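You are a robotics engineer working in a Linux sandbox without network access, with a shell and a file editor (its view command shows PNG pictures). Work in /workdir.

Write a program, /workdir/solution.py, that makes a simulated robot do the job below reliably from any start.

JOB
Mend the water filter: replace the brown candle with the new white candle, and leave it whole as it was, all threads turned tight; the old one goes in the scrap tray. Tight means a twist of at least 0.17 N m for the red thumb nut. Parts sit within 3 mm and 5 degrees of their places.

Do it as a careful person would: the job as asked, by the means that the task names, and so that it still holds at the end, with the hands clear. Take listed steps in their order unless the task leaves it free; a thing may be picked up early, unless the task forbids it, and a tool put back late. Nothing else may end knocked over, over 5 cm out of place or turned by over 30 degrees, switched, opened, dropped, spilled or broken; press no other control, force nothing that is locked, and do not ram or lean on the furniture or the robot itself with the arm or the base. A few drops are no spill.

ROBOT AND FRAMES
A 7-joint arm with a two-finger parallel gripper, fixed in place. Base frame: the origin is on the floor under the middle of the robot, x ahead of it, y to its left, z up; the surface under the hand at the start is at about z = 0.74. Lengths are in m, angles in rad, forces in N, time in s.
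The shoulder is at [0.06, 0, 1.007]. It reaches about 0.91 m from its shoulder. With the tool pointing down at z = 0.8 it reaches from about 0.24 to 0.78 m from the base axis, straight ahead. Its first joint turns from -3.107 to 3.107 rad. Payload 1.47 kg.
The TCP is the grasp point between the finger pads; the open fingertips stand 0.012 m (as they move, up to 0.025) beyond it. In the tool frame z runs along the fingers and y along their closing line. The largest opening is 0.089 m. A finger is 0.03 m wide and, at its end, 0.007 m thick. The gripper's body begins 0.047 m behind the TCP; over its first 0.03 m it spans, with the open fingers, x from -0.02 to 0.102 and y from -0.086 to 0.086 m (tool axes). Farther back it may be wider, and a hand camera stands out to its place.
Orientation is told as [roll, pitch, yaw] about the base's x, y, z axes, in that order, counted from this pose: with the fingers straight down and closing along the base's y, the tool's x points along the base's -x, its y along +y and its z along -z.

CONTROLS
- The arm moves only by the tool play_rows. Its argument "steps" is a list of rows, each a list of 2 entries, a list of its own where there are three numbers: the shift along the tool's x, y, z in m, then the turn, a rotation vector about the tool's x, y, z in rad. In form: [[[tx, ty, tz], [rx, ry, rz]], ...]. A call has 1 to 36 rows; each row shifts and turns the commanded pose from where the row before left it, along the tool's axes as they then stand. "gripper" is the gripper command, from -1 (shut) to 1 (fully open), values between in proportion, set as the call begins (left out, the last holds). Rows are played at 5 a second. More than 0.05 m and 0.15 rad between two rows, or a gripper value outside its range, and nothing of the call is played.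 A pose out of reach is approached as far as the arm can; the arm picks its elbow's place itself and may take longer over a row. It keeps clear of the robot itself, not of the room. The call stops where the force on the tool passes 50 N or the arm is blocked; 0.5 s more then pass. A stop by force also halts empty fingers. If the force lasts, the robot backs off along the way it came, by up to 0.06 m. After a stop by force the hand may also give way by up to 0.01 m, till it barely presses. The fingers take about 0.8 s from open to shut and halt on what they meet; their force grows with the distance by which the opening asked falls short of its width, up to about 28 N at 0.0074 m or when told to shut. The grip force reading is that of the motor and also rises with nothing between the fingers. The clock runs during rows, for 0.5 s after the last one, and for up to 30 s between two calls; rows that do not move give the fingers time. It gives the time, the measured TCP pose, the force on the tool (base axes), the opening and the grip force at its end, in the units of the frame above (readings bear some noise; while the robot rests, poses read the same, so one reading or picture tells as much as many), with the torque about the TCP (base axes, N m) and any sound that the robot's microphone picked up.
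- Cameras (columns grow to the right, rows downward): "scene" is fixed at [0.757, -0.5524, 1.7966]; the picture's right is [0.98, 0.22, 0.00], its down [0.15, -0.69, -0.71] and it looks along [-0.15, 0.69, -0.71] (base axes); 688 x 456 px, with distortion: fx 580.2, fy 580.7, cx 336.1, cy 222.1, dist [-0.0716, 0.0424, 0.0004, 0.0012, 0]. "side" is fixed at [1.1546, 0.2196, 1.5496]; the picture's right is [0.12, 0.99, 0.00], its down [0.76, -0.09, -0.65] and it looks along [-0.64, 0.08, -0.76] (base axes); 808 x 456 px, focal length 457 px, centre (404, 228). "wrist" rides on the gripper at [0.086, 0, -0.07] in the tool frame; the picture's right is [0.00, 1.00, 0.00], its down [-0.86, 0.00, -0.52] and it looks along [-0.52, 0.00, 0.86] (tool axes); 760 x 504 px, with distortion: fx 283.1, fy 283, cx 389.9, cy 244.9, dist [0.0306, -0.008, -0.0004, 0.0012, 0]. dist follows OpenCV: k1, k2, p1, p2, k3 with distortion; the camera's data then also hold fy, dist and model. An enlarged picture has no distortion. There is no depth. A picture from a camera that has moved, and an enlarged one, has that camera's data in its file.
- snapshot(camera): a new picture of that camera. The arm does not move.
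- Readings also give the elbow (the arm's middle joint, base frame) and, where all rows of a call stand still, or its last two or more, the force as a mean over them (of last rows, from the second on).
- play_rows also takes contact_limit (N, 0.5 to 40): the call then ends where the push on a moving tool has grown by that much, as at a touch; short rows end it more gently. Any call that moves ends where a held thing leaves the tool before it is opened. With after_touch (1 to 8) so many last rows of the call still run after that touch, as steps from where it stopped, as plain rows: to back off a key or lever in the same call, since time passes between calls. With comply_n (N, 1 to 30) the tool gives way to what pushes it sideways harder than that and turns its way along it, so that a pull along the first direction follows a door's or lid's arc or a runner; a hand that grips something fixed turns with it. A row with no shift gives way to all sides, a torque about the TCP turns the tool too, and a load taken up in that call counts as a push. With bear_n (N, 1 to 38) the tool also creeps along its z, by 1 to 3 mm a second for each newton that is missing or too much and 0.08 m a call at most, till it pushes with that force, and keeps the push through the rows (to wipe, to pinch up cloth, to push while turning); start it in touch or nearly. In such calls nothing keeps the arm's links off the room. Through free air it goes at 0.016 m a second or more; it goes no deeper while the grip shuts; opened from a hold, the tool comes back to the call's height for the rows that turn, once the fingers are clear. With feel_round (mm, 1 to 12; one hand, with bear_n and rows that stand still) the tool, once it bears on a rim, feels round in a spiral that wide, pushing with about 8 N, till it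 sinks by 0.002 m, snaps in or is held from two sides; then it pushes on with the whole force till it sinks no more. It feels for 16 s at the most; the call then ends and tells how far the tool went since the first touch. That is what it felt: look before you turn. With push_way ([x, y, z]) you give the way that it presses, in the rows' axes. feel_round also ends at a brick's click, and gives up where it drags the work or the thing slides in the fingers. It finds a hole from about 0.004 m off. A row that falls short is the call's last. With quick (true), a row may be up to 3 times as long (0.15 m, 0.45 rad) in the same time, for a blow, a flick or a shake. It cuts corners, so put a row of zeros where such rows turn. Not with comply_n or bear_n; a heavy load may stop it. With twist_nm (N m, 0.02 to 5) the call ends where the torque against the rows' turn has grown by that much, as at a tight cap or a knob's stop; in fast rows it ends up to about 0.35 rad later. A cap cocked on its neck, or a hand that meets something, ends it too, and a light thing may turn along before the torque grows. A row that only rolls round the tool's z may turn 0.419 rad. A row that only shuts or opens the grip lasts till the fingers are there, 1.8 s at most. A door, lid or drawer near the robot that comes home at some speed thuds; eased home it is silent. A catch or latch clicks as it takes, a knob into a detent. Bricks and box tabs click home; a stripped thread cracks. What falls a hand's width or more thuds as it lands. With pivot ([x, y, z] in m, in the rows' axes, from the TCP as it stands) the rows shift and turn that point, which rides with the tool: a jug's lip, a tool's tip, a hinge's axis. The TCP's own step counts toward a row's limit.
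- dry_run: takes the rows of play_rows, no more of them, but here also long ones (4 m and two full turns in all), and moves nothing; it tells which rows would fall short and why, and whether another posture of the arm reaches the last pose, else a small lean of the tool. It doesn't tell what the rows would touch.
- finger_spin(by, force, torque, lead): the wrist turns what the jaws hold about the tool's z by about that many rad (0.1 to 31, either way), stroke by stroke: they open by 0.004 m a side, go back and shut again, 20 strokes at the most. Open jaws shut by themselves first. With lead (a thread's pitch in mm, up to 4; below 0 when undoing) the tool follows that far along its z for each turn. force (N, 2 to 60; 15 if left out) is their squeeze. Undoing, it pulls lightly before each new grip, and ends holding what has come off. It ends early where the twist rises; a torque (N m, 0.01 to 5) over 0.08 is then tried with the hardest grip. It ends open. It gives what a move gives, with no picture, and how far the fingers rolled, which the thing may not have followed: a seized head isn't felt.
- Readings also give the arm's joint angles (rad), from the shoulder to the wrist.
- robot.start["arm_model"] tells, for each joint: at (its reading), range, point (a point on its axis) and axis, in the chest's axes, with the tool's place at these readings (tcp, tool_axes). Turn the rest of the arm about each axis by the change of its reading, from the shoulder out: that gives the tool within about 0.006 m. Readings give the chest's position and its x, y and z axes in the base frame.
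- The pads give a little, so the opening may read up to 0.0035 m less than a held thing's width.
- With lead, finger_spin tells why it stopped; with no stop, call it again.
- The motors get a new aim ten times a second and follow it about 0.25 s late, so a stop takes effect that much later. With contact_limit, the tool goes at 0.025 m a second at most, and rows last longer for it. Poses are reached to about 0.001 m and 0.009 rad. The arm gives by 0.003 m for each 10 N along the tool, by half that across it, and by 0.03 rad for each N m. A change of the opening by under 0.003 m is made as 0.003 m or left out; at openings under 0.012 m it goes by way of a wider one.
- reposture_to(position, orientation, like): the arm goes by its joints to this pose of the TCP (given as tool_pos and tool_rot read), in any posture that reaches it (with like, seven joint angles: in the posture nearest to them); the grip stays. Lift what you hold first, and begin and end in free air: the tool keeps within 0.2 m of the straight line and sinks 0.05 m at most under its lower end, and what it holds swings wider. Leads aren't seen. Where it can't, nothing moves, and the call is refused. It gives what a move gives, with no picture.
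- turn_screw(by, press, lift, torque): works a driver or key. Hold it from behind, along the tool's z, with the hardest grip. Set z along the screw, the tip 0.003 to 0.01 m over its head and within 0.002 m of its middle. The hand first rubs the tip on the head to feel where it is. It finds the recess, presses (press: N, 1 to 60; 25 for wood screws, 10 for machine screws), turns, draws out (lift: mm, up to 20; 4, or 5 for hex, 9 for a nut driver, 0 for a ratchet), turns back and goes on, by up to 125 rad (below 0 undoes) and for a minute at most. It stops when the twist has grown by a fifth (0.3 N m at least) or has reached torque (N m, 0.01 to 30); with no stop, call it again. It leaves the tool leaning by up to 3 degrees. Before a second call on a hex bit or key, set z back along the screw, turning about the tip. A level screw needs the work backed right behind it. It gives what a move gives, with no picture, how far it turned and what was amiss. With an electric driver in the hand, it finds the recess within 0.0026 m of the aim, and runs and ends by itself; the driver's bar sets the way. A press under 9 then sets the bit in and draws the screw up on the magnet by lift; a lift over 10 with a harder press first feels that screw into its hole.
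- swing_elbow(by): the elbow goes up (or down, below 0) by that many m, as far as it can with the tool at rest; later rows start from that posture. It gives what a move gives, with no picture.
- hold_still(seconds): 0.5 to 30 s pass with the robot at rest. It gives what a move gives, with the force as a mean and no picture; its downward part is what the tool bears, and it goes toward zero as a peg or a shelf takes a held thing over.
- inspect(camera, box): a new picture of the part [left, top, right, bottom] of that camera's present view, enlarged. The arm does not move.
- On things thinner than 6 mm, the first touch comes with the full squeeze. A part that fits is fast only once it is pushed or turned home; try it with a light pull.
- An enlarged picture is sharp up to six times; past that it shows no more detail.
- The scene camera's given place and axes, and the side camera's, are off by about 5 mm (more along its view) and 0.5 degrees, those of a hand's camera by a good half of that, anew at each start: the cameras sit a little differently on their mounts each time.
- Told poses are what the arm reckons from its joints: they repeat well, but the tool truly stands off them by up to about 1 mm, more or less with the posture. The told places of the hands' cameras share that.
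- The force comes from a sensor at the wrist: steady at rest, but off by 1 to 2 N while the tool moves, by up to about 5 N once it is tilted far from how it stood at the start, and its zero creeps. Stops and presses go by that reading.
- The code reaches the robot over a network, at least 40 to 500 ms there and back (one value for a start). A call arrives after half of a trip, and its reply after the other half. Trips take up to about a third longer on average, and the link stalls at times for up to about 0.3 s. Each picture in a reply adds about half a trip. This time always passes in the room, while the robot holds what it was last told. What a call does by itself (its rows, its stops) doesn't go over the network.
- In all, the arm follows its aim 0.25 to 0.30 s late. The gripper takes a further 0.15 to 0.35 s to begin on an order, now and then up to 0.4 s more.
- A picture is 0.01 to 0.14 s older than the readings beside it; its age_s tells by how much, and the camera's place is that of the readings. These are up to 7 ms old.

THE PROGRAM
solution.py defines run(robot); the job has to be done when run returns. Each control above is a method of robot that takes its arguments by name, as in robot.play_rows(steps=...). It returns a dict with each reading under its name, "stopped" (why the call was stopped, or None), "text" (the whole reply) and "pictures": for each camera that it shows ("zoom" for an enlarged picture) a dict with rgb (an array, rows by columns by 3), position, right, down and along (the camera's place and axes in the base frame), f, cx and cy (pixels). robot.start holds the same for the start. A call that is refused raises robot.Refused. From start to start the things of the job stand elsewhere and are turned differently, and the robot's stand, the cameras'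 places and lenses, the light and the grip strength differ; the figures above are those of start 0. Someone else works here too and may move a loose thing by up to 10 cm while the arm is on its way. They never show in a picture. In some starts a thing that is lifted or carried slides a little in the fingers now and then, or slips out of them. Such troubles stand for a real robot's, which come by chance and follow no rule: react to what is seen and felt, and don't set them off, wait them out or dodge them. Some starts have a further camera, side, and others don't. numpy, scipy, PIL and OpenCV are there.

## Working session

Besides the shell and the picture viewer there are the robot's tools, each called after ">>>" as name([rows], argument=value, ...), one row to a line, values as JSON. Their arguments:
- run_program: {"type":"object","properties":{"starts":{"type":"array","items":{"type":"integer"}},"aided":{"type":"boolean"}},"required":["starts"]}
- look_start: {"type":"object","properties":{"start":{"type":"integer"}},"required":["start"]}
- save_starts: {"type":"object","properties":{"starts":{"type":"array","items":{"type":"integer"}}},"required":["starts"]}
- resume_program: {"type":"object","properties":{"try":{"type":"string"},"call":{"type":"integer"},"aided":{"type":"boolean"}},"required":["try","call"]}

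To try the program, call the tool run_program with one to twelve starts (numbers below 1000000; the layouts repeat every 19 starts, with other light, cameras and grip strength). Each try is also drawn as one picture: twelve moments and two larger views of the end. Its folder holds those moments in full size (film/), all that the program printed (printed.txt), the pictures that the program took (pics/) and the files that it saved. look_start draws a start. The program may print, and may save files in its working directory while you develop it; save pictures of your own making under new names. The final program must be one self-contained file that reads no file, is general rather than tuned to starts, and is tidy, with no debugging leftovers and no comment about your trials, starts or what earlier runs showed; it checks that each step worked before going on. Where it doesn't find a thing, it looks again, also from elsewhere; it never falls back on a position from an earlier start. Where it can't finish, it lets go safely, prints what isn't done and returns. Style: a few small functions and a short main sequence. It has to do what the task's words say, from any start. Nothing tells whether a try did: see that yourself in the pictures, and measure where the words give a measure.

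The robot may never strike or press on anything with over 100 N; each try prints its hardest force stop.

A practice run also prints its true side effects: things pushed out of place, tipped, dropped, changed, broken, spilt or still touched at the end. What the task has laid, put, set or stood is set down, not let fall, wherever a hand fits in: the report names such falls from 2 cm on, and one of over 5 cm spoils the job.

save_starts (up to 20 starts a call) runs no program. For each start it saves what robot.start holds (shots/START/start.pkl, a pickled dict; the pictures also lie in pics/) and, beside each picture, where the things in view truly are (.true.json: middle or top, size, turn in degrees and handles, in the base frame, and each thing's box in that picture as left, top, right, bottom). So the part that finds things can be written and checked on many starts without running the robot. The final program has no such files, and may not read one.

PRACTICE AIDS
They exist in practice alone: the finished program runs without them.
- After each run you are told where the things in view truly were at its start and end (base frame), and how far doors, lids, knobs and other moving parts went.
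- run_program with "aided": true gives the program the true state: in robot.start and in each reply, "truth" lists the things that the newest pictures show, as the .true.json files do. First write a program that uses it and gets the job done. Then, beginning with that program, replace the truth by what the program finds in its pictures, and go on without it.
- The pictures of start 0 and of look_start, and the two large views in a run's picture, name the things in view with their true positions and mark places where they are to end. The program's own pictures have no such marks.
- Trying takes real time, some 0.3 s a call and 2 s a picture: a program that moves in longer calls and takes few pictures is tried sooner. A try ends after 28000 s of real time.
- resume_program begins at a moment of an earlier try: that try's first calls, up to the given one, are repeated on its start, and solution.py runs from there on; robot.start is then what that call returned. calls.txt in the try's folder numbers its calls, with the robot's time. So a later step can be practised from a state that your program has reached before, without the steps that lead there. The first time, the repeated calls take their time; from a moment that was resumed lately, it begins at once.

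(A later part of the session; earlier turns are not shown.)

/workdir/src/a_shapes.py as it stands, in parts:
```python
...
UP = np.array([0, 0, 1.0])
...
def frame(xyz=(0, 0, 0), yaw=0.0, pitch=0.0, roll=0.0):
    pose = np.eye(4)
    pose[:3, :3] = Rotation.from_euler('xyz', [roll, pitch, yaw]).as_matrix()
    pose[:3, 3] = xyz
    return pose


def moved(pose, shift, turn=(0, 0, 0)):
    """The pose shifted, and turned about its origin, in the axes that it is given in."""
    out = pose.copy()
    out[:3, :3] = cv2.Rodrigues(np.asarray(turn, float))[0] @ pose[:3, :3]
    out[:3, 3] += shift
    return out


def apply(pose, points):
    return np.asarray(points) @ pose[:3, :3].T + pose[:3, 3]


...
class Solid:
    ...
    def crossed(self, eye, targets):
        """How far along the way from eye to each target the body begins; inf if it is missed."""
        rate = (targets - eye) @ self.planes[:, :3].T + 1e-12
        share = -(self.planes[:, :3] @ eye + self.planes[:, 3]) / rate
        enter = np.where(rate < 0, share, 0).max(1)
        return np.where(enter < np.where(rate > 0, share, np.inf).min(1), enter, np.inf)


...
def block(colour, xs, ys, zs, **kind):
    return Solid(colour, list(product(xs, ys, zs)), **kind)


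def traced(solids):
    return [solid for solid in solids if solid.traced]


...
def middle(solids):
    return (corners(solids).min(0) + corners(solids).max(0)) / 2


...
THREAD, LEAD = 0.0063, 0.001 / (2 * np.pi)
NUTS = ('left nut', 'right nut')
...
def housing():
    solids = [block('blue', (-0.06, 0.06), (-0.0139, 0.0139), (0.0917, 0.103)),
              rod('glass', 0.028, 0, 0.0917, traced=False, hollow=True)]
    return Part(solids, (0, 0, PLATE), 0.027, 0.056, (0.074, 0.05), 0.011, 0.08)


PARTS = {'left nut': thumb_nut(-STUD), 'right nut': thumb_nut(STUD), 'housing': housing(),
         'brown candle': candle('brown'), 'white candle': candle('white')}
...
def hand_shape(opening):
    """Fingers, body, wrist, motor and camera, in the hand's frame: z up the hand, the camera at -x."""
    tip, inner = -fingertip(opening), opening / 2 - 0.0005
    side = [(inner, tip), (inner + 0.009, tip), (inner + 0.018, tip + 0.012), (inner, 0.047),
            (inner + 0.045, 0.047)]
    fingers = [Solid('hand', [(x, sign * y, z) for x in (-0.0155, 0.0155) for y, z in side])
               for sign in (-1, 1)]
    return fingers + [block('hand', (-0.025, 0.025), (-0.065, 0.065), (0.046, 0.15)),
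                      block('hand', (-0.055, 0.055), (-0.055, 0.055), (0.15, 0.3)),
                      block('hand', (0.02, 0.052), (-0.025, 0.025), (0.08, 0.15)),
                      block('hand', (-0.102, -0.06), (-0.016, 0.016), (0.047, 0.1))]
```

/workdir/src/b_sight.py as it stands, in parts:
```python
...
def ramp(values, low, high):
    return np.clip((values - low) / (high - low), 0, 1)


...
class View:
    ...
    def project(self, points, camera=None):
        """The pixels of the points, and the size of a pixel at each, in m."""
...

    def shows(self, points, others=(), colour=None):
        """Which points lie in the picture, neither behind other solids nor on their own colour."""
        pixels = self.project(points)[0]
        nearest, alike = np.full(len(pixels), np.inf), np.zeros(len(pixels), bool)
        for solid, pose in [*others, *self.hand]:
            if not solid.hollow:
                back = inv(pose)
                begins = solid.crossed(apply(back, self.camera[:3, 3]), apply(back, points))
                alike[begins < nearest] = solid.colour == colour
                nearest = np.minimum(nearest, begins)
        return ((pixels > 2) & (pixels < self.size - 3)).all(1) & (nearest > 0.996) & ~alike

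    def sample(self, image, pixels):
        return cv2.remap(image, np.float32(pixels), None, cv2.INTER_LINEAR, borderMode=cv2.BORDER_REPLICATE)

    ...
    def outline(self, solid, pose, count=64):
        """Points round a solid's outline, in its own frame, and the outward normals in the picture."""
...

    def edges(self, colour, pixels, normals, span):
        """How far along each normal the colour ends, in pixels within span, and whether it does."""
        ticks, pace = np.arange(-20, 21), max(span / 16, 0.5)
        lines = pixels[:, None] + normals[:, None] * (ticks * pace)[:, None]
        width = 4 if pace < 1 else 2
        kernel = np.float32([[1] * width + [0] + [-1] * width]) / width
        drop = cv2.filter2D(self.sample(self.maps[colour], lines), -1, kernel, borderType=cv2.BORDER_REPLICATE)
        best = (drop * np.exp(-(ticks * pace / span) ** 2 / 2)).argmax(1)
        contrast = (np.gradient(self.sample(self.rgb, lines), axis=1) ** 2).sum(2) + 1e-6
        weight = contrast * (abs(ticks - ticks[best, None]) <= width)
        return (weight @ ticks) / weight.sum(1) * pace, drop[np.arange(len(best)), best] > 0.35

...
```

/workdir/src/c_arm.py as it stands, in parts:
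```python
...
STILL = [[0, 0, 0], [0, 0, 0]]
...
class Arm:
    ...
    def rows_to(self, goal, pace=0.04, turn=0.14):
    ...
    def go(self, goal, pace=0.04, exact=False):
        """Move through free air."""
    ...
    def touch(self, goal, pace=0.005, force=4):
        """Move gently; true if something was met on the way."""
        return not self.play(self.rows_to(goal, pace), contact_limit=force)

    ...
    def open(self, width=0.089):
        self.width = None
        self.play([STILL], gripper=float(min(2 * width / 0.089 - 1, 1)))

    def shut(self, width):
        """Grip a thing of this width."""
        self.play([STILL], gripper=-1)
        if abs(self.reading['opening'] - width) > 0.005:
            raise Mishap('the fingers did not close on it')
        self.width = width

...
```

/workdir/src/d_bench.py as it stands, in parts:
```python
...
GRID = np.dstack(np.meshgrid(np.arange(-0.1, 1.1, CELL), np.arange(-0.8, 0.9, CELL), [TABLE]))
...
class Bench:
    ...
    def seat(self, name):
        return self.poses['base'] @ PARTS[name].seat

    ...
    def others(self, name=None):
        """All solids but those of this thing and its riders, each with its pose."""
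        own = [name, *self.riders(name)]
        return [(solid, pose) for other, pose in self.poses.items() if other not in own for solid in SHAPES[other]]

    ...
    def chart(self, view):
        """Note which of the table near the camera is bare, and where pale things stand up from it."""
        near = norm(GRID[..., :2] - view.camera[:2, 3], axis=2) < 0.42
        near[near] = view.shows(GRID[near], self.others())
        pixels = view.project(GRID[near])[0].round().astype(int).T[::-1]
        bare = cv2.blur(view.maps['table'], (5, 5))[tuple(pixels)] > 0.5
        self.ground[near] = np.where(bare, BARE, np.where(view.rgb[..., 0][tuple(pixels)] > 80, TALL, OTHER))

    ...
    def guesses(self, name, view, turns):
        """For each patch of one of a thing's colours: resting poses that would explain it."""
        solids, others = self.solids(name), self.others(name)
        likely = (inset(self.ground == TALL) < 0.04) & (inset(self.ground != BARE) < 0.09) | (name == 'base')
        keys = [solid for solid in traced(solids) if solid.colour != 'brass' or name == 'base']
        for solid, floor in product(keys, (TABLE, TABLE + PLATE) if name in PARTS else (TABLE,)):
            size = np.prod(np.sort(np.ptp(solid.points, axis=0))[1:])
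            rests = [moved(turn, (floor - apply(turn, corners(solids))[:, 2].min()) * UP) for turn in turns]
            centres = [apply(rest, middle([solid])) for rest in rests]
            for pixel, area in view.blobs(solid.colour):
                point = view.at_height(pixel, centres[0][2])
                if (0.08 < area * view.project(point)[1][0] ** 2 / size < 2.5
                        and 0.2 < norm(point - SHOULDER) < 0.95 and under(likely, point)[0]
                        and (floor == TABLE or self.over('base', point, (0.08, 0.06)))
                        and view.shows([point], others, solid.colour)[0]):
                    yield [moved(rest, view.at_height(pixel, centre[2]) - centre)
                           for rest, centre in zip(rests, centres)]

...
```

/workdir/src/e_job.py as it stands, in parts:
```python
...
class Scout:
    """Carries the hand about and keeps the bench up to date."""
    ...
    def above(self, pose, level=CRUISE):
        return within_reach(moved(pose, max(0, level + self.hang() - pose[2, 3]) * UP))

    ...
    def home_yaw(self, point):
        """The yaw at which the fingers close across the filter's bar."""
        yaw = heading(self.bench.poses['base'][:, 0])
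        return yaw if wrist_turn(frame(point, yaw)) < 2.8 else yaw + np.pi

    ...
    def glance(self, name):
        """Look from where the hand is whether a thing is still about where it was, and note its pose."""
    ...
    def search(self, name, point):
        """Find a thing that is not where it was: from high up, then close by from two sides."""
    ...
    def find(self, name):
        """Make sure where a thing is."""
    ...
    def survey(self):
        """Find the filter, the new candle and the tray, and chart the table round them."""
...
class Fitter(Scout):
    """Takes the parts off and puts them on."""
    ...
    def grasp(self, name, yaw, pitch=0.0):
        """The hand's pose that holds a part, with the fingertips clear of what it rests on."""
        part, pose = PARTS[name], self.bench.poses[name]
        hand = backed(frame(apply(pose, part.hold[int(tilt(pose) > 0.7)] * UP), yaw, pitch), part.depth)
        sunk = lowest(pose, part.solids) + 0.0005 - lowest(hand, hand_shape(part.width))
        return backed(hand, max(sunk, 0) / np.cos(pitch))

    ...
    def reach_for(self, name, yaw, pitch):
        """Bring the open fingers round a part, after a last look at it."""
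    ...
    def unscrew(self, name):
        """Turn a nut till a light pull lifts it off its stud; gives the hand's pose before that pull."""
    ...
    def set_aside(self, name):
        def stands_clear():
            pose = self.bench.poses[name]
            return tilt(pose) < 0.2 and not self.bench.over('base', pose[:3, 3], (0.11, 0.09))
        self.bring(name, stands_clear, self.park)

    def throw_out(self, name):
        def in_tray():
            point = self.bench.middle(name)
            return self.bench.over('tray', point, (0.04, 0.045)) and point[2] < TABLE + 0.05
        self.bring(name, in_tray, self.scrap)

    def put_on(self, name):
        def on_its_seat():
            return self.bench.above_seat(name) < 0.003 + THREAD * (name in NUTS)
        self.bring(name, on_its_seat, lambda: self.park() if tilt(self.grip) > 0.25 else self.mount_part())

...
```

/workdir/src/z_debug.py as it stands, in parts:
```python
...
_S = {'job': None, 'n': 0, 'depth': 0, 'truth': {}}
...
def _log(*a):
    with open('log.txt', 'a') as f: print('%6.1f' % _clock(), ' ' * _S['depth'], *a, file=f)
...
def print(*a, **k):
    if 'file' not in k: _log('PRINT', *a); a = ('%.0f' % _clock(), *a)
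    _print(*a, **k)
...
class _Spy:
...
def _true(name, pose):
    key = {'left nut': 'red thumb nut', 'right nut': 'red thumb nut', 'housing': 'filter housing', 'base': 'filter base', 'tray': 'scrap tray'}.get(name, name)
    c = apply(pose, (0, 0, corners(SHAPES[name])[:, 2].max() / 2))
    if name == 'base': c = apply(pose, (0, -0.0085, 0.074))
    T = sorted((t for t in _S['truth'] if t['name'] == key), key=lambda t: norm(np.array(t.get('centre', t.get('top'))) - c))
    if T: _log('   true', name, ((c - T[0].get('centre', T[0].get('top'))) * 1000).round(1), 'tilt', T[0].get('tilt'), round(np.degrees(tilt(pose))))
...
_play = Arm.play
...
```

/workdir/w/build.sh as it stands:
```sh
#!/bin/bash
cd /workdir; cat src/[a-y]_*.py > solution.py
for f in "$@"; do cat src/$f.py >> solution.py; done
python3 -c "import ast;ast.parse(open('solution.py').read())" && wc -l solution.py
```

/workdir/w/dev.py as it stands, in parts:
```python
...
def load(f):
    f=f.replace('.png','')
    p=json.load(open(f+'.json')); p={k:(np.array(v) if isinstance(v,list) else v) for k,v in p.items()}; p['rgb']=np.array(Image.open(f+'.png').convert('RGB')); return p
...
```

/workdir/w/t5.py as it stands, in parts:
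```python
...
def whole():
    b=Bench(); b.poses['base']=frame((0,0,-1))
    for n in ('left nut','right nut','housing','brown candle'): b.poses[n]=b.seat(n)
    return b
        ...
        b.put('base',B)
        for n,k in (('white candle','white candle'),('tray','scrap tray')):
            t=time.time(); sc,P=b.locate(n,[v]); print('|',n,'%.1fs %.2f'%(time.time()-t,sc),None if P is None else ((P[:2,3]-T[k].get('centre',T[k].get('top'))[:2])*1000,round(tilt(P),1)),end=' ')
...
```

```bash
cd /workdir && cat > w/sub.py <<'EOF'
def sub(f, a, b, n=1):
    f={'A':'a_shapes','B':'b_sight','C':'c_arm','D':'d_bench','E':'e_job','Z':'z_debug'}.get(f,f); f='/workdir/src/%s.py'%f
    s=open(f).read(); assert s.count(a)>=1, (f,a)
    if n==1: assert s.count(a)==1, (f,a,s.count(a))
    open(f,'w').write(s.replace(a,b))
EOF
python3 - <<'EOF'
exec(open('/workdir/w/sub.py').read())
s=open('src/b_sight.py').read()
i,j=s.index("    def shows("),s.index("    def sample(")
s=s[:i]+'''    def sight(self, points, others):
        """Which points lie in the picture and behind no other solid, and the colour that each lies on."""
        pixels = self.project(points)[0]
        nearest, colours = np.full(len(pixels), np.inf), np.full(len(pixels), None)
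        for solid, pose in [*others, *self.hand]:
            if not solid.hollow:
                back = inv(pose)
                begins = solid.crossed(apply(back, self.camera[:3, 3]), apply(back, points))
                colours[begins < nearest] = solid.colour
                nearest = np.minimum(nearest, begins)
        return ((pixels > 2) & (pixels < self.size - 3)).all(1) & (nearest > 0.996), colours

'''+s[j:]
i,j=s.index("    def edges("),s.index("FINE = ")
s=s[:i]+'''    def edges(self, colour, pixels, normals, span, alike):
        """How far along each normal the colour ends, in pixels within span, and whether it does.

        Where the ground is of a like colour, a step in brightness counts as its end.
        """
        ticks, pace = np.arange(-20, 21), max(span / 16, 0.5)
        lines = pixels[:, None] + normals[:, None] * (ticks * pace)[:, None]
        width = 4 if pace < 1 else 2
        shade, rgb = self.sample(self.maps[colour], lines), self.sample(self.rgb, lines)

        def mean(values, inner, outer):
            kernel = np.float32([[inner] * width + [0] + [outer] * width]) / width
            return cv2.filter2D(values, -1, kernel, borderType=cv2.BORDER_REPLICATE)
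        step = mean(shade, 1, 0) * ramp(abs(mean(np.log(rgb[..., 1] + 10), 1, -1)), 0, 0.12)
        drop = np.maximum(mean(shade, 1, -1), 0.8 * step * alike[:, None])
        best = (drop * np.exp(-(ticks * pace / span) ** 2 / 2)).argmax(1)
        weight = ((np.gradient(rgb, axis=1) ** 2).sum(2) + 1e-6) * (abs(ticks - ticks[best, None]) <= width)
        return (weight @ ticks) / weight.sum(1) * pace, drop[np.arange(len(best)), best] > 0.35

    def matches(self, solids, pose, others, reach):
        """For each solid in sight: outline points, normals, edge pixels, and which have an edge."""
        for solid in traced(solids):
            points, normals = self.outline(solid, pose)
            rest = [*others, *((other, pose) for other in solids if other is not solid)]
            seen, ground = self.sight(apply(pose, points), rest)
            seen &= self.sight(apply(pose, 0.94 * points + 0.06 * solid.points.mean(0)), rest)[0]
            if seen.sum() >= 6:
                points, normals = points[seen], normals[seen]
                pixels, scale = self.project(apply(pose, points))
                offset, found = self.edges(solid.colour, pixels, normals, max(reach / scale.mean(), 2.5),
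                                           ground[seen] == solid.colour)
                yield points, normals, pixels + normals * offset[:, None], found


'''+s[j:]
open('src/b_sight.py','w').write(s)
sub('D',"view.shows(GRID[near], self.others())","view.sight(GRID[near], self.others())[0]")
sub('D',"and view.shows([point], others, solid.colour)[0]):","and view.sight([point], others)[1][0] != solid.colour):")
sub('A',"block('hand', (-0.025, 0.025), (-0.065, 0.065), (0.046, 0.15))","block('hand', (-0.021, 0.021), (-0.065, 0.065), (0.047, 0.15))")
sub('A',"(0.074, 0.05), 0.011, 0.08)","(0.074, 0.05), 0.015, 0.08)")
EOF
cat >> src/z_debug.py <<'EOF'
# ---- state dumps
import pickle as _pk, zlib as _zl, sys as _sys, base64 as _b64
_S.update(calls=0, pics=0)
def _ga(s, k):
    f = getattr(s._r, k)
    if k in ('start', 'Refused'): return f
    def g(**a):
        _S['calls'] += 1
        r = f(**a)
        if k in ('snapshot', 'inspect'): _S['truth'] = r.get('truth') or []; _S['pics'] += 1
        return r
    return g
_Spy.__getattr__ = _ga
def _state(j):
    return dict(poses=dict(j.bench.poses), ground=_zl.compress(j.bench.ground.tobytes()), gains=j.gains, mount=j.mount, held=j.held, grip=j.grip,
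                tight=set(j.tight), width=j.arm.width, perch=j.perch, reading={k: v for k, v in j.arm.reading.items() if k not in ('pictures', 'truth', 'arm_model')}, calls=_S['calls'])
def _dump(**rec):
    with open('recs.pkl', 'ab') as f: _pk.dump(rec, f)
_picture = Scout.picture
def _pic(self, points=None, load=True):
    st = _state(self); v = _picture(self, points, load)
    fr = _sys._getframe(1); chain = []
    while fr and len(chain) < 8: chain.append((fr.f_code.co_name, fr.f_locals.get('name') if isinstance(fr.f_locals.get('name'), str) else None)); fr = fr.f_back
    _dump(kind='pic', pic=_S['pics'], chain=chain, state=st, truth=_S['truth'], n=_S['n'] + 1)
    return v
Scout.picture = _pic
def _mark(name):
    f = getattr(Fitter, name)
    def g(self, *a):
        _dump(kind='step', step=(name, *a), state=_state(self)); _log('CALL', _S['calls']); return f(self, *a)
    setattr(Fitter, name, g)
for _n in 'set_aside throw_out put_on tighten finish'.split(): _mark(_n)
def _restore(j, st):
    j.bench.poses = dict(st['poses']); j.bench.ground = np.frombuffer(_zl.decompress(st['ground']), np.uint8).reshape(GRID.shape[:2]).copy()
    j.gains, j.mount, j.held, j.grip, j.tight, j.arm.width = st['gains'], st['mount'], st['held'], st['grip'], set(st['tight']), st['width']
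EOF
cat > src/z_exp1.py <<'EOF'

def _trial(f, name, strat, off):
    arm = f.arm; P = PARTS[name]; rest = THREAD * (name in NUTS)
    yaw = f.home_yaw(f.bench.seat(name)[:3, 3])
    f.bench.poses[name] = moved(f.bench.seat(name), rest * UP)
    h = f.grasp(name, yaw); arm.go(h, 0.01, exact=True); arm.shut(P.width); h = arm.pose
    top = P.entry - rest
    arm.go(moved(h, (top + 0.012) * UP), 0.008)
    g = h @ frame((off[0] / 1000, off[1] / 1000, 0))
    errs = []
    def down(g, strat):
        for dz in (0.012, 0.009, 0.006, 0.004, 0.002):
            w = moved(g, (top + dz) * UP); _play(arm, arm.rows_to(w, 0.005), contact_limit=4)
            e = inv(w) @ arm.pose; errs.append((e[:2, 3] * 1000).round(1).tolist())
        if strat == 'feel':
            _play(arm, [STILL] * 30, bear_n=8, feel_round=4)
            t = arm.reading['text']; _log('    TEXT', t[:t.find('clock')][:330].replace('\n', ' '))
        else:
            _play(arm, arm.rows_to(moved(g, -0.004 * UP), 0.002), contact_limit=strat)
        e = inv(h) @ arm.pose
        return (e[:3, 3] * 1000).round(1)
    t0 = arm.reading['clock']; e = down(g, strat)
    _log('TRIAL', name, strat, off, 'OK ' if e[2] < 2 else 'bad', e, errs[-3:], '%.0fs' % (arm.reading['clock'] - t0))
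    for k in range(3):
        if e[2] < 2: break
        arm.go(moved(arm.pose, (h[2, 3] + top + 0.012 - arm.pose[2, 3]) * UP), 0.008)
        e = down(h, 'feel' if k else 10); _log('   redo', e)
    arm.open(P.width + 0.02)
    b = f.bench.poses['base']; f.glance('base')
    return e[2] < 2
def _trials(f, name):
    offs = [(0, 0), (1, 0), (0, -1), (-2, 0), (0, 2), (3, 0), (0, -3)]
    for off in offs:
        for strat in (4, 10, 'feel'):
            if abs(sum(off)) > 2 and strat == 4: continue
            try:
                if not _trial(f, name, strat, off): _log('ABORT'); return
            except Mishap as m:
                _log('MISHAP', m); f.arm.open(); return
def run(robot):
    f = Fitter(robot); f.survey()
    f.set_aside('left nut'); f.find('right nut')
    h = f.unscrew('right nut'); f.arm.touch(moved(h, -0.003 * UP), 0.002); f.arm.open(0.044)
    _trials(f, 'right nut'); f.arm.go(f.above(f.arm.pose), 0.01)
    f.set_aside('right nut'); f.find('housing'); f.reach_for('housing', f.home_yaw(f.bench.middle('base')), 0)
    _trials(f, 'housing'); f.arm.go(f.above(f.arm.pose), 0.01)
    f.set_aside('housing'); f.find('brown candle'); f.reach_for('brown candle', f.home_yaw(f.bench.middle('base')), 0)
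    _trials(f, 'brown candle'); f.arm.go(f.above(f.arm.pose), 0.01)
    f.throw_out('brown candle'); f.put_on('white candle')
EOF
w/build.sh z_debug z_exp1; sed -i 's/v.shows(P,\(.*\),s.colour) if/v.sight(P,\1)[0] if/' w/dev.py; python3 w/t5.py 2>&1 | cut -c1-120 | head -22
```

```text
1254 solution.py
0 scene 2.0s 0.59 (array([ 2.2, -2. ]), 0) side 3.1s 0.50 (array([-4.1, -2.2]), 0) 
1 scene 2.6s 0.61 (array([7.6, 3.3]), 0) side 2.7s 0.61 (array([ 7.4, -2. ]), 0) 
2 scene 2.9s 0.61 (array([-13.3,  -1.2]), 0) side 2.3s 0.60 (array([ 5.3, -3.5]), 0) 
3 scene 2.0s 0.50 (array([-0.1, -3. ]), 0) side 7.7s 0.52 (array([-0.3, -2.7]), 0) 
4 scene 2.8s 0.55 (array([3.8, 5.8]), 0) side 4.2s 0.56 (array([-6. ,  0.7]), 0) 
5 scene 13.2s 0.49 (array([  4.7, -16.3]), 0) side 2.8s 0.58 (array([9.8, 5.8]), 0) 
6 scene 2.7s 0.56 (array([-0.7, -5.3]), -1) side 3.2s 0.70 (array([3. , 0.4]), 0) 
7 scene 4.0s 0.62 (array([-1.5,  4.6]), 0) side 5.7s 0.61 (array([-1. , -6.4]), 0) 
8 scene 6.9s 0.57 (array([-9.5,  2.6]), 0) side 1.9s 0.55 (array([-3.9,  7.5]), 0) 
9 scene 3.4s 0.60 (array([12.3,  0.4]), 0) side 2.9s 0.60 (array([ 1.5, -0.5]), 0) 
10 scene 2.7s 0.60 (array([-15.4,   9. ]), 0) side 3.0s 0.43 (array([-5.3,  6.3]), 0) 
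11 scene 2.8s 0.60 (array([-4.6,  3.9]), 0) side 2.0s 0.54 (array([-1.2, -1.3]), 0) 
12 scene 3.6s 0.53 (array([-2.6, -3.1]), 0) side 4.1s 0.57 (array([0.2, 3. ]), 0) 
13 scene 3.2s 0.56 (array([-3.7, -2.1]), 0) side 5.9s 0.60 (array([-3.4,  0.3]), 0) 
14 scene 3.3s 0.58 (array([-0.6,  1.5]), 0) side 2.8s 0.59 (array([ 5.4, -6.4]), 0) 
15 scene 10.1s 0.53 (array([  7., -14.]), 0) side 2.8s 0.58 (array([17.4, -3.6]), 0) 
16 scene 2.7s 0.57 (array([-10. ,  -1.7]), 0) side 3.5s 0.62 (array([0.4, 3.7]), 0) 
17 scene 4.6s 0.61 (array([  3.1, -10.2]), 0) side 2.3s 0.54 (array([-9.4, -4.7]), 0) 
18 scene 4.5s 0.60 (array([2. , 9.1]), 0) side 5.3s 0.47 (array([-12.7,  -0. ]), 0) 
1 1 2.7s 0.81 (array([0. , 2.2]), 0) | white candle 0.0s 0.00 None | tray 0.0s 0.00 None 
1 6 3.9s 0.83 (array([-1.6,  0.6]), 0) | white candle 0.0s 0.00 None | tray 0.0s 0.00 None 
1 7 3.5s 0.74 (array([ 2.5, -2.6]), 0) | white candle 0.0s 0.00 None | tray 0.0s 0.00 None 
```

>>> run_program(starts=[0,6,14], aided=true)

```text
start 0: the program ran to its end; ended at 1780 s after 1300 calls; force stops 0; side effects: none; picture: runs/011_start0/film.png
truly, at the start (base frame, m): filter base middle [0.61, 0.288, 0.814], turned -49.0 degrees; white candle middle [0.502, 0.402, 0.78], turned -48.0 degrees; filter housing middle [0.616, 0.293, 0.821], turned -49.0 degrees; red thumb nut middle [0.586, 0.328, 0.88], turned -49.0 degrees; red thumb nut middle [0.646, 0.258, 0.88], turned -49.0 degrees; brown candle middle [0.616, 0.293, 0.81], turned -49.0 degrees; scrap tray top [0.789, 0.212, 0.744], turned -29.0 degrees; milk powder sachet middle [0.536, 0.212, 0.748], turned -50.0 degrees
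truly, at the end (base frame, m): filter base middle [0.596, 0.272, 0.814], turned -59.0 degrees; white candle middle [0.603, 0.276, 0.81], turned -48.0 degrees; filter housing middle [0.399, 0.361, 0.791], turned -59.0 degrees; red thumb nut middle [0.477, 0.301, 0.747], turned 155.0 degrees; red thumb nut middle [0.62, 0.14, 0.747], turned -98.0 degrees; brown candle middle [0.786, 0.212, 0.784], turned -150.0 degrees; scrap tray top [0.789, 0.212, 0.744], turned -29.0 degrees; milk powder sachet middle [0.522, 0.2, 0.748], turned -39.0 degrees; scrap tray middle [0.789, 0.212, 0.751], turned -29.0 degrees; water filter leaflet middle [0.569, 0.584, 0.883], turned -44.0 degrees; can of kidney beans middle [0.867, 0.459, 0.908], turned 65.0 degrees; trail meal pouch middle [0.916, 0.492, 0.838], turned -45.0 degrees; locking tab middle [0.87, 0.567, 1.001], turned to -0.0 degrees (shut 0.0, open 90.0); locking tongue middle [0.861, 0.575, 1.017], turned to -6.0 degrees (shut 0.0, open 60.0); tall cardboard box middle [0.929, 0.505, 0.885], turned -45.0 degrees; crank cap middle [0.986, 0.28, 0.747], turned 38.0 degrees
truly, parts that move: locking tab turns from 0 (shut) to 90 (open) degrees: -0 at the start, -0 to -0 on the way, -0 at the end; locking tongue turns from 0 (shut) to 60 (open) degrees: -6 at the start, -6 to -6 on the way, -6 at the end; cardboard box lid turns from 0 (shut) to 180 (open) degrees: 179.5 at the start, 179.5 to 179.5 on the way, 179.5 at the end; tuck flap turns from 0 (shut) to 90 (open) degrees: 3 at the start, 3 to 3 on the way, 3 at the end; lamp shade turns from -50 (shut) to 40 (open) degrees: 0 at the start, 0 to 0 on the way, 0 at the end

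start 6: the program ran to its end; ended at 1593 s after 1112 calls; force stops 0; side effects: none; picture: runs/011_start6/film.png
truly, at the start (base frame, m): filter base middle [0.463, -0.245, 0.814], turned -84.0 degrees; white candle middle [0.488, -0.047, 0.78], turned -84.0 degrees; filter housing middle [0.47, -0.244, 0.821], turned -84.0 degrees; red thumb nut middle [0.466, -0.198, 0.88], turned -84.0 degrees; red thumb nut middle [0.475, -0.29, 0.88], turned -84.0 degrees; brown candle middle [0.47, -0.244, 0.81], turned -84.0 degrees; scrap tray top [0.486, -0.418, 0.744], turned -79.0 degrees; water filter leaflet middle [0.653, 0.013, 0.883], turned -85.0 degrees; milk powder sachet middle [0.358, -0.265, 0.748], turned -85.0 degrees; locking tongue middle [0.865, -0.203, 1.017], turned to -6.0 degrees (shut 0.0, open 60.0); can of kidney beans middle [0.787, -0.289, 0.908], turned 20.0 degrees
truly, at the end (base frame, m): filter base middle [0.436, -0.25, 0.814], turned -92.0 degrees; white candle middle [0.443, -0.25, 0.81], turned -84.0 degrees; filter housing middle [0.38, -0.02, 0.791], turned -93.0 degrees; red thumb nut middle [0.44, -0.1, 0.747], turned -128.0 degrees; red thumb nut middle [0.339, -0.178, 0.747], turned 105.0 degrees; brown candle middle [0.486, -0.419, 0.784], turned -85.0 degrees; scrap tray top [0.486, -0.418, 0.744], turned -79.0 degrees; milk powder sachet middle [0.334, -0.271, 0.748], turned -74.0 degrees; scrap tray middle [0.486, -0.418, 0.751], turned -79.0 degrees; water filter leaflet middle [0.653, 0.013, 0.883], turned -85.0 degrees; can of kidney beans middle [0.787, -0.289, 0.908], turned 20.0 degrees; trail meal pouch middle [0.845, -0.301, 0.838], turned -90.0 degrees; locking tab middle [0.865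, -0.215, 1.001], turned to -0.0 degrees (shut 0.0, open 90.0); tall cardboard box middle [0.863, -0.301, 0.885], turned -90.0 degrees; locking tongue middle [0.865, -0.203, 1.017], turned to -6.0 degrees (shut 0.0, open 60.0); crank cap middle [0.745, -0.5, 0.747], turned -8.0 degrees
truly, parts that move: locking tongue turns from 0 (shut) to 60 (open) degrees: -6 at the start, -6 to -6 on the way, -6 at the end; locking tab turns from 0 (shut) to 90 (open) degrees: -0 at the start, -0 to -0 on the way, -0 at the end; cardboard box lid turns from 0 (shut) to 180 (open) degrees: 179.5 at the start, 179.5 to 179.5 on the way, 179.5 at the end; tuck flap turns from 0 (shut) to 90 (open) degrees: 3 at the start, 3 to 3 on the way, 3 at the end; lamp shade turns from -50 (shut) to 40 (open) degrees: 0 at the start, 0 to 0 on the way, 0 at the end

start 14: the program ran to its end; ended at 1595 s after 1002 calls; force stops 0; side effects: none; picture: runs/011_start14/film.png
truly, at the start (base frame, m): filter base middle [0.675, 0.259, 0.814], turned -57.0 degrees; white candle middle [0.553, 0.415, 0.78], turned -60.0 degrees; filter housing middle [0.682, 0.263, 0.821], turned -57.0 degrees; red thumb nut middle [0.656, 0.302, 0.88], turned -57.0 degrees; red thumb nut middle [0.707, 0.225, 0.88], turned -57.0 degrees; brown candle middle [0.682, 0.263, 0.81], turned -57.0 degrees; scrap tray top [0.821, 0.159, 0.744], turned -31.0 degrees
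truly, at the end (base frame, m): filter base middle [0.67, 0.253, 0.814], turned -60.0 degrees; white candle middle [0.677, 0.257, 0.81], turned -48.0 degrees; filter housing middle [0.48, 0.337, 0.791], turned -60.0 degrees; red thumb nut middle [0.54, 0.26, 0.747], turned 49.0 degrees; red thumb nut middle [0.66, 0.12, 0.747], turned -124.0 degrees; brown candle middle [0.831, 0.164, 0.784], turned -162.0 degrees; scrap tray top [0.821, 0.159, 0.744], turned -31.0 degrees; milk powder sachet middle [0.586, 0.19, 0.748], turned -54.0 degrees; scrap tray middle [0.821, 0.159, 0.751], turned -31.0 degrees; can of kidney beans middle [0.938, 0.459, 0.908], turned 65.0 degrees; water filter leaflet middle [0.626, 0.597, 0.883], turned -42.0 degrees; trail meal pouch middle [0.987, 0.492, 0.838], turned -45.0 degrees; locking tab middle [0.94, 0.567, 1.001], turned to -0.0 degrees (shut 0.0, open 90.0); tall cardboard box middle [1.0, 0.505, 0.885], turned -45.0 degrees; locking tongue middle [0.932, 0.575, 1.017], turned to -6.0 degrees (shut 0.0, open 60.0); crank cap middle [1.057, 0.28, 0.747], turned 38.0 degrees
truly, parts that move: locking tab turns from 0 (shut) to 90 (open) degrees: -0 at the start, -0 to -0 on the way, -0 at the end; locking tongue turns from 0 (shut) to 60 (open) degrees: -6 at the start, -6 to -6 on the way, -6 at the end; cardboard box lid turns from 0 (shut) to 180 (open) degrees: 179.5 at the start, 179.5 to 179.5 on the way, 179.5 at the end; lamp shade turns from -50 (shut) to 40 (open) degrees: 0 at the start, 0 to 0 on the way, 0 at the end; tuck flap turns from 0 (shut) to 90 (open) degrees: 3 at the start, 3 to 3 on the way, 3 at the end
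```

```bash
cd /workdir; python3 - <<'EOF'
import re,collections
T=collections.OrderedDict()
for s in (0,6,14):
    L=open(f'runs/011_start{s}/log.txt').read().split('\n')
    for i,l in enumerate(L):
        if 'MISHAP' in l or 'ABORT' in l: print(s,l)
        m=re.search(r'TRIAL (.*?) (4|10|feel) (\(.*?\)) (OK|bad) +\[(.*?)\] (.*)',l)
        if m:
            d=next((re.search(r' d \[(.*?)\]',x).group(1) for x in L[i:i+14] if ' fit blue+brass' in x),'0 0 0')
            d=[float(x) for x in d.split()]
            e=[float(x) for x in m.group(5).split()]
            T.setdefault((m.group(1),m.group(2)),collections.OrderedDict()).setdefault(m.group(3),[]).append('%s%.0f/%.0f'%('' if m.group(4)=='OK' else 'X',e[2],(d[0]**2+d[1]**2)**.5))
for k,v in T.items():
    print(k); print('    ',' | '.join(f"{o} {' '.join(x)}" for o,x in v.items()))
EOF
grep TRIAL runs/011_start0/log.txt | cut -c1-150 | head -8;  grep TRIAL runs/011_start14/log.txt | cut -c1-150 | tail -8; grep -h TEXT runs/011_start*/log.txt | cut -c16-330 | sed 's/[0-9.]\+/N/g' | sort | uniq -c | sort -rn | head -12
```

```text
6  713.2  MISHAP it slipped in the fingers
6 1496.1  ABORT
14 1143.5  ABORT
14 1478.0  MISHAP it slipped in the fingers
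('right nut', '4')
     (0, 0) X7/1 X9/1 -0/0 | (1, 0) X8/1 X8/0 X5/1 | (0, -1) -0/1 0/1 -0/0 | (-2, 0) X9/1 X9/1 X8/0 | (0, 2) X9/0 X9/2 X9/0
('right nut', '10')
     (0, 0) X8/1 X8/1 -0/1 | (1, 0) X8/3 X7/1 0/0 | (0, -1) -0/0 -0/1 0/1 | (-2, 0) X8/0 X8/1 0/0 | (0, 2) X9/0 X9/1 X8/0 | (3, 0) X9/1 X9/1 X9/0 | (0, -3) -0/1 0/1 0/1
('right nut', 'feel')
     (0, 0) -0/1 -3/0 0/1 | (1, 0) -0/1 0/1 0/0 | (0, -1) -0/1 -0/8 -0/1 | (-2, 0) -0/1 -0/1 0/0 | (0, 2) 0/1 0/1 -0/0 | (3, 0) 0/1 0/2 -0/0 | (0, -3) -0/1 -0/0
('housing', '4')
     (0, 0) 0/1 0/1 X18/1 | (1, 0) 0/1 X24/1 X9/1 | (0, -1) 0/1 -0/1 X6/0 | (-2, 0) X26/3 X13/1 X20/5 | (0, 2) X26/2 X25/1
('housing', '10')
     (0, 0) -0/1 -0/1 -0/0 | (1, 0) X23/0 -0/1 0/1 | (0, -1) 0/1 -0/1 -0/0 | (-2, 0) 0/1 X6/1 | (0, 2) X26/0 X25/0 | (3, 0) X26/1 X26/0 | (0, -3) 0/1 0/2
('housing', 'feel')
     (0, 0) -1/3 -1/0 0/2 | (1, 0) -1/0 -1/1 -0/0 | (0, -1) -0/0 -1/1 -0/1 | (-2, 0) 0/0 -1/0 | (0, 2) -0/0 0/0 | (3, 0) X7/1 0/0 | (0, -3) -0/1 -0/1
('brown candle', '4')
     (0, 0) 0/1 0/0 0/0 | (1, 0) X17/0 X17/0 X18/0 | (0, -1) -0/0 -0/0 | (-2, 0) X16/0 0/0 | (0, 2) X18/0
('brown candle', '10')
     (0, 0) 0/0 -0/0 -0/0 | (1, 0) X17/0 -0/0 0/0 | (0, -1) -0/0 -0/0 | (-2, 0) -0/0 | (0, 2) X17/0 | (3, 0) -0/0 | (0, -3) 0/0
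('brown candle', 'feel')
     (0, 0) 1/0 0/1 0/0 | (1, 0) 1/0 X2/3 0/0 | (0, -1) 0/0 0/0 | (-2, 0) 0/0 | (0, 2) 0/0 | (3, 0) -0/0 | (0, -3) 1/0
 304.4  TRIAL right nut 4 (0, 0) bad [ 0.1 -0.5  7.3] [[-0.1, -0.1], [0.1, -0.1], [-0.1, -0.0]] 6s
 334.1  TRIAL right nut 10 (0, 0) bad [ 0.3 -0.2  7.8] [[0.4, -0.7], [-0.7, -0.1], [1.0, 0.4]] 6s
 365.8  TRIAL right nut feel (0, 0) OK  [ 0.3 -1.7 -0.1] [[0.1, -0.1], [-0.1, 0.2], [-0.0, -0.2]] 9s
 378.6  TRIAL right nut 4 (1, 0) bad [0.8 0.3 8. ] [[-0.8, -0.4], [0.6, -0.2], [-0.1, 0.3]] 5s
 411.6  TRIAL right nut 10 (1, 0) bad [ 1.1 -0.1  7.5] [[-0.5, -0.6], [0.7, -0.1], [-0.4, 0.3]] 7s
 459.5  TRIAL right nut feel (1, 0) OK  [ 0.5 -1.2 -0.3] [[-0.4, -0.8], [0.1, 0.4], [0.0, -0.1]] 8s
 473.6  TRIAL right nut 4 (0, -1) OK  [ 0.4 -1.1 -0. ] [[-0.2, 0.2], [-0.2, 0.0], [0.9, -0.5]] 6s
 487.4  TRIAL right nut 10 (0, -1) OK  [ 0.6 -1.2 -0.4] [[-0.7, 0.1], [0.7, -0.5], [-0.7, -0.1]] 6s
1297.5  TRIAL brown candle feel (0, 0) OK  [ 0.4 -2.1  0.4] [[0.7, -0.7], [-0.7, 0.9], [0.2, -0.5]] 12s
1314.6  TRIAL brown candle 4 (1, 0) bad [ 0.8  0.9 17.7] [[-0.4, -0.3], [0.6, 0.2], [-0.6, 0.3]] 7s
1343.5  TRIAL brown candle 10 (1, 0) OK  [ 0.2 -0.   0.3] [[-0.2, -0.1], [-0.4, 0.0], [0.5, -0.4]] 9s
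1377.7  TRIAL brown candle feel (1, 0) OK  [ 0.4 -3.1  0.4] [[-0.7, -0.1], [0.6, 0.3], [0.2, -0.5]] 24s
1396.9  TRIAL brown candle 4 (0, -1) OK  [ 0.1 -0.3 -0.1] [[0.8, 0.7], [-0.8, -0.2], [0.2, -0.5]] 9s
1414.8  TRIAL brown candle 10 (0, -1) OK  [-0.4 -0.5 -0. ] [[0.1, 0.8], [-0.3, -0.4], [-0.3, 0.4]] 9s
1448.5  TRIAL brown candle feel (0, -1) OK  [-0.1 -2.   0.4] [[-0.1, 0.7], [-0.5, -0.4], [0.9, 0.6]] 24s
1468.1  TRIAL brown candle 4 (-2, 0) OK  [-1.  -0.4  0. ] [[0.0, -0.3], [-0.2, 0.1], [0.1, 0.5]] 9s
     71 T 
```

```bash
cd /workdir && grep -B8 -A3 "MISHAP" runs/011_start6/log.txt | cut -c1-170; grep -B12 -A2 "ABORT" runs/011_start6/log.txt | grep -v TEXT | cut -c1-170;  grep -B9 -A2 "ABORT" runs/011_start14/log.txt | grep -v TEXT| cut -c1-170; grep -B5 -A3 "MISHAP" runs/011_start14/log.txt | cut -c1-170; grep -h "TRIAL.*feel" runs/011_start*/log.txt | sed 's/\[\[.*\]\]//' | cut -c14- | awk '{printf "%s; ", $0} END {print ""}' | sed 's/  */ /g; s/right nut feel/N/g; s/housing feel/H/g; s/brown candle feel/C/g'
```

```text
 690.8      TEXT 
 690.8  TRIAL right nut feel (3, 0) OK  [ 0.4 -2.2  0.1] [[0.0, -0.3], [0.4, -0.1], [0.1, -0.1]] 11s
 692.2  fit blue+brass+13 0.86 (0.4507 -0.2536 0.7399 y-1.64 t0.00) d [-1.9 -0.7  0. ] d034
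 692.2     true base [-0.8  1.  -0.1] tilt 0 0
 705.3  TRIAL right nut 10 (0, -3) OK  [ 0.5 -2.   0. ] [[-0.1, 0.9], [-0.2, -0.2], [-0.3, -0.3]] 6s
 707.0  fit blue+brass+13 0.86 (0.4498 -0.2540 0.7399 y-1.66 t0.00) d [-1.  -0.5  0. ] d035
 707.0     true base [-0.7  0.7 -0.1] tilt 0 0
 713.2  . 4 [0.4456, -0.2998, 0.9276] j7 -2.157 F [0.1, 0.3, -0.1] T 0.0 o 0.0 21.5 stopped in row 4: the held thing left the tool; th
 713.2  MISHAP it slipped in the fingers
 716.0  CALL 508
 716.0  set_aside right nut 
 719.3   fit blue+brass+13 0.91 (0.4483 -0.2542 0.7399 y-1.68 t0.00) d [-1.4 -0.2  0. ] d036
1431.4  TRIAL brown candle 10 (1, 0) OK  [ 0.4  0.1 -0.1] [[-0.6, 0.7], [0.0, -0.5], [0.9, 0.1]] 8s
1432.6  fit blue+brass+8 0.81 (0.4469 -0.2510 0.7399 y-1.63 t0.00) d [-0.2  0.1  0. ] d075
1432.6     true base [-0.6  0.6 -0.1] tilt 0 0
1447.2  TRIAL brown candle feel (1, 0) bad [0.3 0.5 2.5] [[0.6, 0.2], [-0.3, -0.1], [0.3, 0.5]] 8s
1456.9     redo [0.  0.  2.3]
1481.5     redo [-0.5 -3.5  2.9]
1494.6     redo [-1.6 -2.9  2.6]
1496.1  fit blue+brass+8 0.80 (0.4436 -0.2499 0.7399 y-1.63 t0.00) d [-3.2  1.   0. ] d076
1496.1     true base [-0.8  0.6 -0.1] tilt 0 0
1496.1  ABORT
1498.9  CALL 1033
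1498.9  throw_out brown candle 
1079.1  fit blue+brass+10 0.84 (0.6771 0.2565 0.7400 y-1.07 t0.00) d [-1.2 -0.2  0. ] d055
1079.1     true base [-1.3 -0.6  0. ] tilt 0 0
1094.5  TRIAL housing 4 (-2, 0) bad [-0.9  0.4 19.9] [[0.4, 0.4], [-0.3, -0.9], [0.3, 0.4]] 7s
1103.1     redo [ 0.4  0.8 27.8]
1116.6     redo [-0.8  1.4  2. ]
1141.3     redo [ 0.1 -1.4 23.9]
1143.5  fit blue+brass+10 0.36 (0.6801 0.2530 0.7400 y-0.98 t0.00) d [ 3.  -3.5  0. ] d056
1143.5  ABORT
1146.2  CALL 713
1146.2  set_aside housing 
1450.5     true base [-0.5  1.3  0. ] tilt 0 0
1468.1  TRIAL brown candle 4 (-2, 0) OK  [-1.  -0.4  0. ] [[0.0, -0.3], [-0.2, 0.1], [0.1, 0.5]] 9s
1469.7  fit blue+brass+8 0.78 (0.6770 0.2580 0.7400 y-1.08 t0.00) d [ 0.  -0.3  0. ] d076
1469.7     true base [-0.5  1.   0. ] tilt 0 0
1478.0  . 6 [0.6762, 0.2577, 0.8796] j7 -1.543 F [0.2, 0.0, 0.1] T 0.0 o 0.0236 1.3 stopped in row 6: the held thing left the tool; th
1478.0  MISHAP it slipped in the fingers
1482.2  CALL 925
1482.2  throw_out brown candle 
1485.9   fit blue+brass+8 0.83 (0.6768 0.2580 0.7400 y-1.07 t0.00) d [-0.3 -0.   0. ] d077
 N (0, 0) OK [ 0.3 -1.7 -0.1] 9s; N (1, 0) OK [ 0.5 -1.2 -0.3] 8s; N (0, -1) OK [ 0.7 -1.2 -0.1] 7s; N (-2, 0) OK [ 0.2 -0.7 -0.2] 8s; N (0, 2) OK [ 0.2 -1.4 0.2] 10s; N (3, 0) OK [-0. -1.3 0.1] 10s; N (0, -3) OK [ 0.7 -2.5 -0.1] 12s; H (0, 0) OK [-1. -3. -0.9] 23s; H (1, 0) OK [ 0.1 0.5 -0.6] 12s; H (0, -1) OK [-1.2 -0.1 -0.1] 14s; H (-2, 0) OK [-0.2 -0.2 0.1] 8s; H (0, 2) OK [ 0.6 0.2 -0.1] 9s; H (3, 0) bad [ 0.6 -0.2 6.8] 7s; H (0, -3) OK [-1. 1.1 -0. ] 8s; C (0, 0) OK [-0.4 -3.4 1. ] 22s; C (1, 0) OK [ 1.1 -3.1 0.6] 23s; C (0, -1) OK [ 0.2 -2. 0.3] 13s; C (-2, 0) OK [ 1.5 -3.5 0.4] 23s; C (0, 2) OK [0.5 0.5 0.1] 8s; C (3, 0) OK [-0.5 -0.2 -0.1] 11s; C (0, -3) OK [ 1.5 -0.2 0.6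] 24s; N (0, 0) OK [ 0.2 -1.1 0. ] 8s; N (1, 0) OK [ 0.2 -0. 0.1] 8s; N (0, -1) OK [ 1.2 -2.7 -0.3] 14s; N (-2, 0) OK [0. 0. 0.2] 8s; N (0, 2) OK [ 0.1 -0.5 -0.2] 12s; N (3, 0) OK [ 0.1 0. -0.1] 12s; N (0, -3) OK [-0.2 0.1 -0.2] 9s; H (0, 0) OK [ 0.2 -2.2 0. ] 13s; H (1, 0) OK [-2.1 -0.1 -0.3] 16s; H (0, -1) OK [-0.1 -1.1 -0.1] 17s; C (0, 0) OK [ 0.4 -2.1 0.4] 12s; C (1, 0) OK [ 0.4 -3.1 0.4] 24s; C (0, -1) OK [-0.1 -2. 0.4] 24s; N (0, 0) OK [ 0.1 -1.2 -3.4] 8s; N (1, 0) OK [ 0.2 -1.1 0.1] 7s; N (0, -1) OK [ 4.3 -6.8 -0.4] 22s; N (-2, 0) OK [ 0.3 -0.1 -0.3] 12s; N (0, 2) OK [ 0.3 -1.7 0. ] 9s; N (3, 0) OK [ 0.4 -2.2 0.1] 11s; H (0, 0) OK [-1.4 -0.3 -0.6] 23s; H (1, 0) OK [-2.2 1.2 -0.9] 23s; H (0, -1) OK [ 0.5 -0.7 -0.9] 23s; H (-2, 0) OK [-0. 0.1 -0.8] 23s; H (0, 2) OK [ 0.3 -0.2 0.1] 10s; H (3, 0) OK [-0.6 0.5 0.2] 12s; H (0, -3) OK [-0. 1.2 -0.3] 9s; C (0, 0) OK [-1.3 -2.8 0.3] 23s; C (1, 0) bad [0.3 0.5 2.5] 8s; 
```

```bash
cd /workdir && for s in 0 6 14; do sed -n '/put_on white/,$p' runs/011_start$s/log.txt | cut -c1-150 | tail -14; grep -A1 "best blue+glass" runs/011_start$s/log.txt | cut -c1-120; done; python3 - <<'EOF'
import pickle
f=open('/workdir/runs/011_start0/recs.pkl','rb'); R=[]
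while True:
    try: R.append(pickle.load(f))
    except EOFError: break
print(len(R)); print(R[20]['chain'], R[20]['pic']); print([ (r['step'],r['state']['calls']) for r in R if r['kind']=='step'])
EOF
```

```text
1739.6       true white candle [ 1.1 -0.   0. ] tilt 0 0
1745.4    . 10 4 [0.5025, 0.4023, 0.8155] j7 -1.162 F [-0.9, 0.4, 0.1] T -0.03 o 0.0557 0.1 
1753.8   mount_part (0.0001 0.0000 -0.0755 y1.01 t0.00)
1757.8    fit blue+brass+6 0.86 (0.6037 0.2753 0.7401 y-1.05 t0.00) d [0.2 0.3 0. ] d099
1757.8       true base [ 0.4 -1.   0.1] tilt 0 0
1757.8    best blue+white 9 0.2s 0.68 (0.0000 0.0004 -0.0754 y1.01 t0.00) d100
1757.8       true white candle [ 1.3 -0.5  0.2] tilt 0 0
1766.2    . 22 4 [0.6029, 0.2747, 0.8746] j7 -1.475 F [-0.6, 0.1, -0.7] T -0.04 o 0.0356 26.7 
1773.3    . 17 4 [0.6036, 0.2747, 0.8455] j7 -1.473 F [-0.5, 0.2, 0.5] T -0.03 o 0.0356 27.2 stopped in row 17: the force on the tool changed b
1773.3    release (0.0000 0.0004 -0.0754 y1.01 t0.00)
1780.0   fit blue+brass+8 0.83 (0.6036 0.2751 0.7401 y-1.04 t0.00) d [-0.2 -0.2  0. ] d101
1780.0      true base [ 0.2 -1.1  0.1] tilt 0 0
1780.0   fit blue+white 0.67 (0.6039 0.2754 0.7705 y-1.04 t0.00) d [0.4 0.3 0.4] d102
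1780.0      true white candle [ 0.9 -0.6  0.5] tilt 0 0
1240.7    best blue+glass 9 0.1s 0.84 (0.0001 0.0006 -0.0887 y0.00 t0.01) d067
1240.7       true housing [ 1.4 -1.1 -0.1] tilt 0 0
1550.3       true white candle [-0.2  0.2  0. ] tilt 0 0
1556.2    . 10 4 [0.4879, -0.0469, 0.8146] j7 -1.611 F [0.3, 0.7, 0.0] T 0.01 o 0.0556 0.0 
1564.9   mount_part (-0.0004 0.0002 -0.0749 y1.54 t0.01)
1569.2    fit blue+brass+6 0.88 (0.4435 -0.2495 0.7399 y-1.62 t0.00) d [0.1 0.4 0. ] d085
1569.2       true base [-1.   0.9 -0.1] tilt 0 0
1569.2    best blue+white 9 0.3s 0.74 (-0.0003 0.0005 -0.0749 y1.54 t0.01) d086
1569.2       true white candle [ 0.3  0.3 -0.4] tilt 0 0
1577.9    . 22 4 [0.443, -0.2502, 0.8735] j7 -2.112 F [0.2, 0.6, -0.6] T 0.01 o 0.0353 28.3 
1585.2    . 17 4 [0.443, -0.2499, 0.8452] j7 -2.128 F [0.3, 0.7, 0.1] T 0.02 o 0.0353 27.7 stopped in row 17: the force on the tool changed b
1585.2    release (-0.0003 0.0005 -0.0749 y1.54 t0.01)
1593.0   fit blue+brass+8 0.87 (0.4435 -0.2499 0.7399 y-1.62 t0.00) d [-0.  -0.4  0. ] d087
1593.0      true base [-1.   0.5 -0.1] tilt 0 0
1593.0   fit blue+white 0.67 (0.4437 -0.2498 0.7704 y-1.62 t0.00) d [0.2 0.1 0.5] d088
1593.0      true white candle [0.7 0.2 0.4] tilt 0 0
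1294.2    best blue+glass 9 0.1s 0.82 (-0.0009 -0.0002 -0.0886 y-0.01 t0.01) d066
1294.2       true housing [0.5 0.5 0.3] tilt 1 1
1545.0       true white candle [0.5 0.5 0. ] tilt 0 0
1551.9    . 10 4 [0.5536, 0.4151, 0.8149] j7 -1.04 F [0.4, -0.1, 0.5] T 0.0 o 0.0556 0.2 
1561.9   mount_part (0.0006 0.0000 -0.0751 y1.22 t0.00)
1566.9    fit blue+brass+6 0.84 (0.6769 0.2583 0.7400 y-1.07 t0.00) d [0.1 0.3 0. ] d085
1566.9       true base [-0.6  1.2  0. ] tilt 0 0
1566.9    best blue+white 9 0.3s 0.74 (0.0010 0.0003 -0.0752 y1.21 t0.00) d086
1566.9       true white candle [ 0.5  0.5 -0.1] tilt 1 1
1576.9    . 22 4 [0.6764, 0.2587, 0.8745] j7 -1.611 F [0.4, 0.0, -0.4] T 0.0 o 0.0355 27.9 
1585.0    . 17 4 [0.6765, 0.2588, 0.8453] j7 -1.597 F [0.8, -0.3, 1.0] T 0.0 o 0.0355 27.7 stopped in row 17: the force on the tool changed b
1585.0    release (0.0010 0.0003 -0.0752 y1.21 t0.00)
1594.3   fit blue+brass+8 0.83 (0.6769 0.2579 0.7400 y-1.07 t0.00) d [ 0.  -0.4  0. ] d087
1594.3      true base [-0.5  0.8  0. ] tilt 0 0
1594.3   fit blue+white 0.65 (0.6769 0.2580 0.7703 y-1.07 t0.00) d [-0.   0.1  0.2] d088
1594.3      true white candle [-0.1  1.   0.3] tilt 0 0
1157.6    best blue+glass 6 0.1s 0.77 (0.6790 0.2580 0.7700 y2.05 t0.00) d059
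1172.6    best blue+glass 105 1.4s 0.72 (0.6816 0.2522 0.7920 y2.03 t0.10) d060
1172.6       true housing [ 0.4  0.9 -0.7] tilt 5 5
--
1201.4    best blue+glass 9 0.1s 0.81 (0.0025 0.0038 -0.0888 y-3.13 t0.07) d062
1201.4       true housing [-0.3  1.8 -0.6] tilt 5 4
110
[('close_up', 'base'), ('glance', 'base'), ('_trial', 'right nut'), ('_trials', 'right nut'), ('run', None), ('<module>', None), ('_run_code', None), ('_run_module_as_main', None)] 20
[(('set_aside', 'left nut'), 40), (('set_aside', 'right nut'), 517), (('set_aside', 'housing'), 883), (('throw_out', 'brown candle'), 1221), (('put_on', 'white candle'), 1260)]
```

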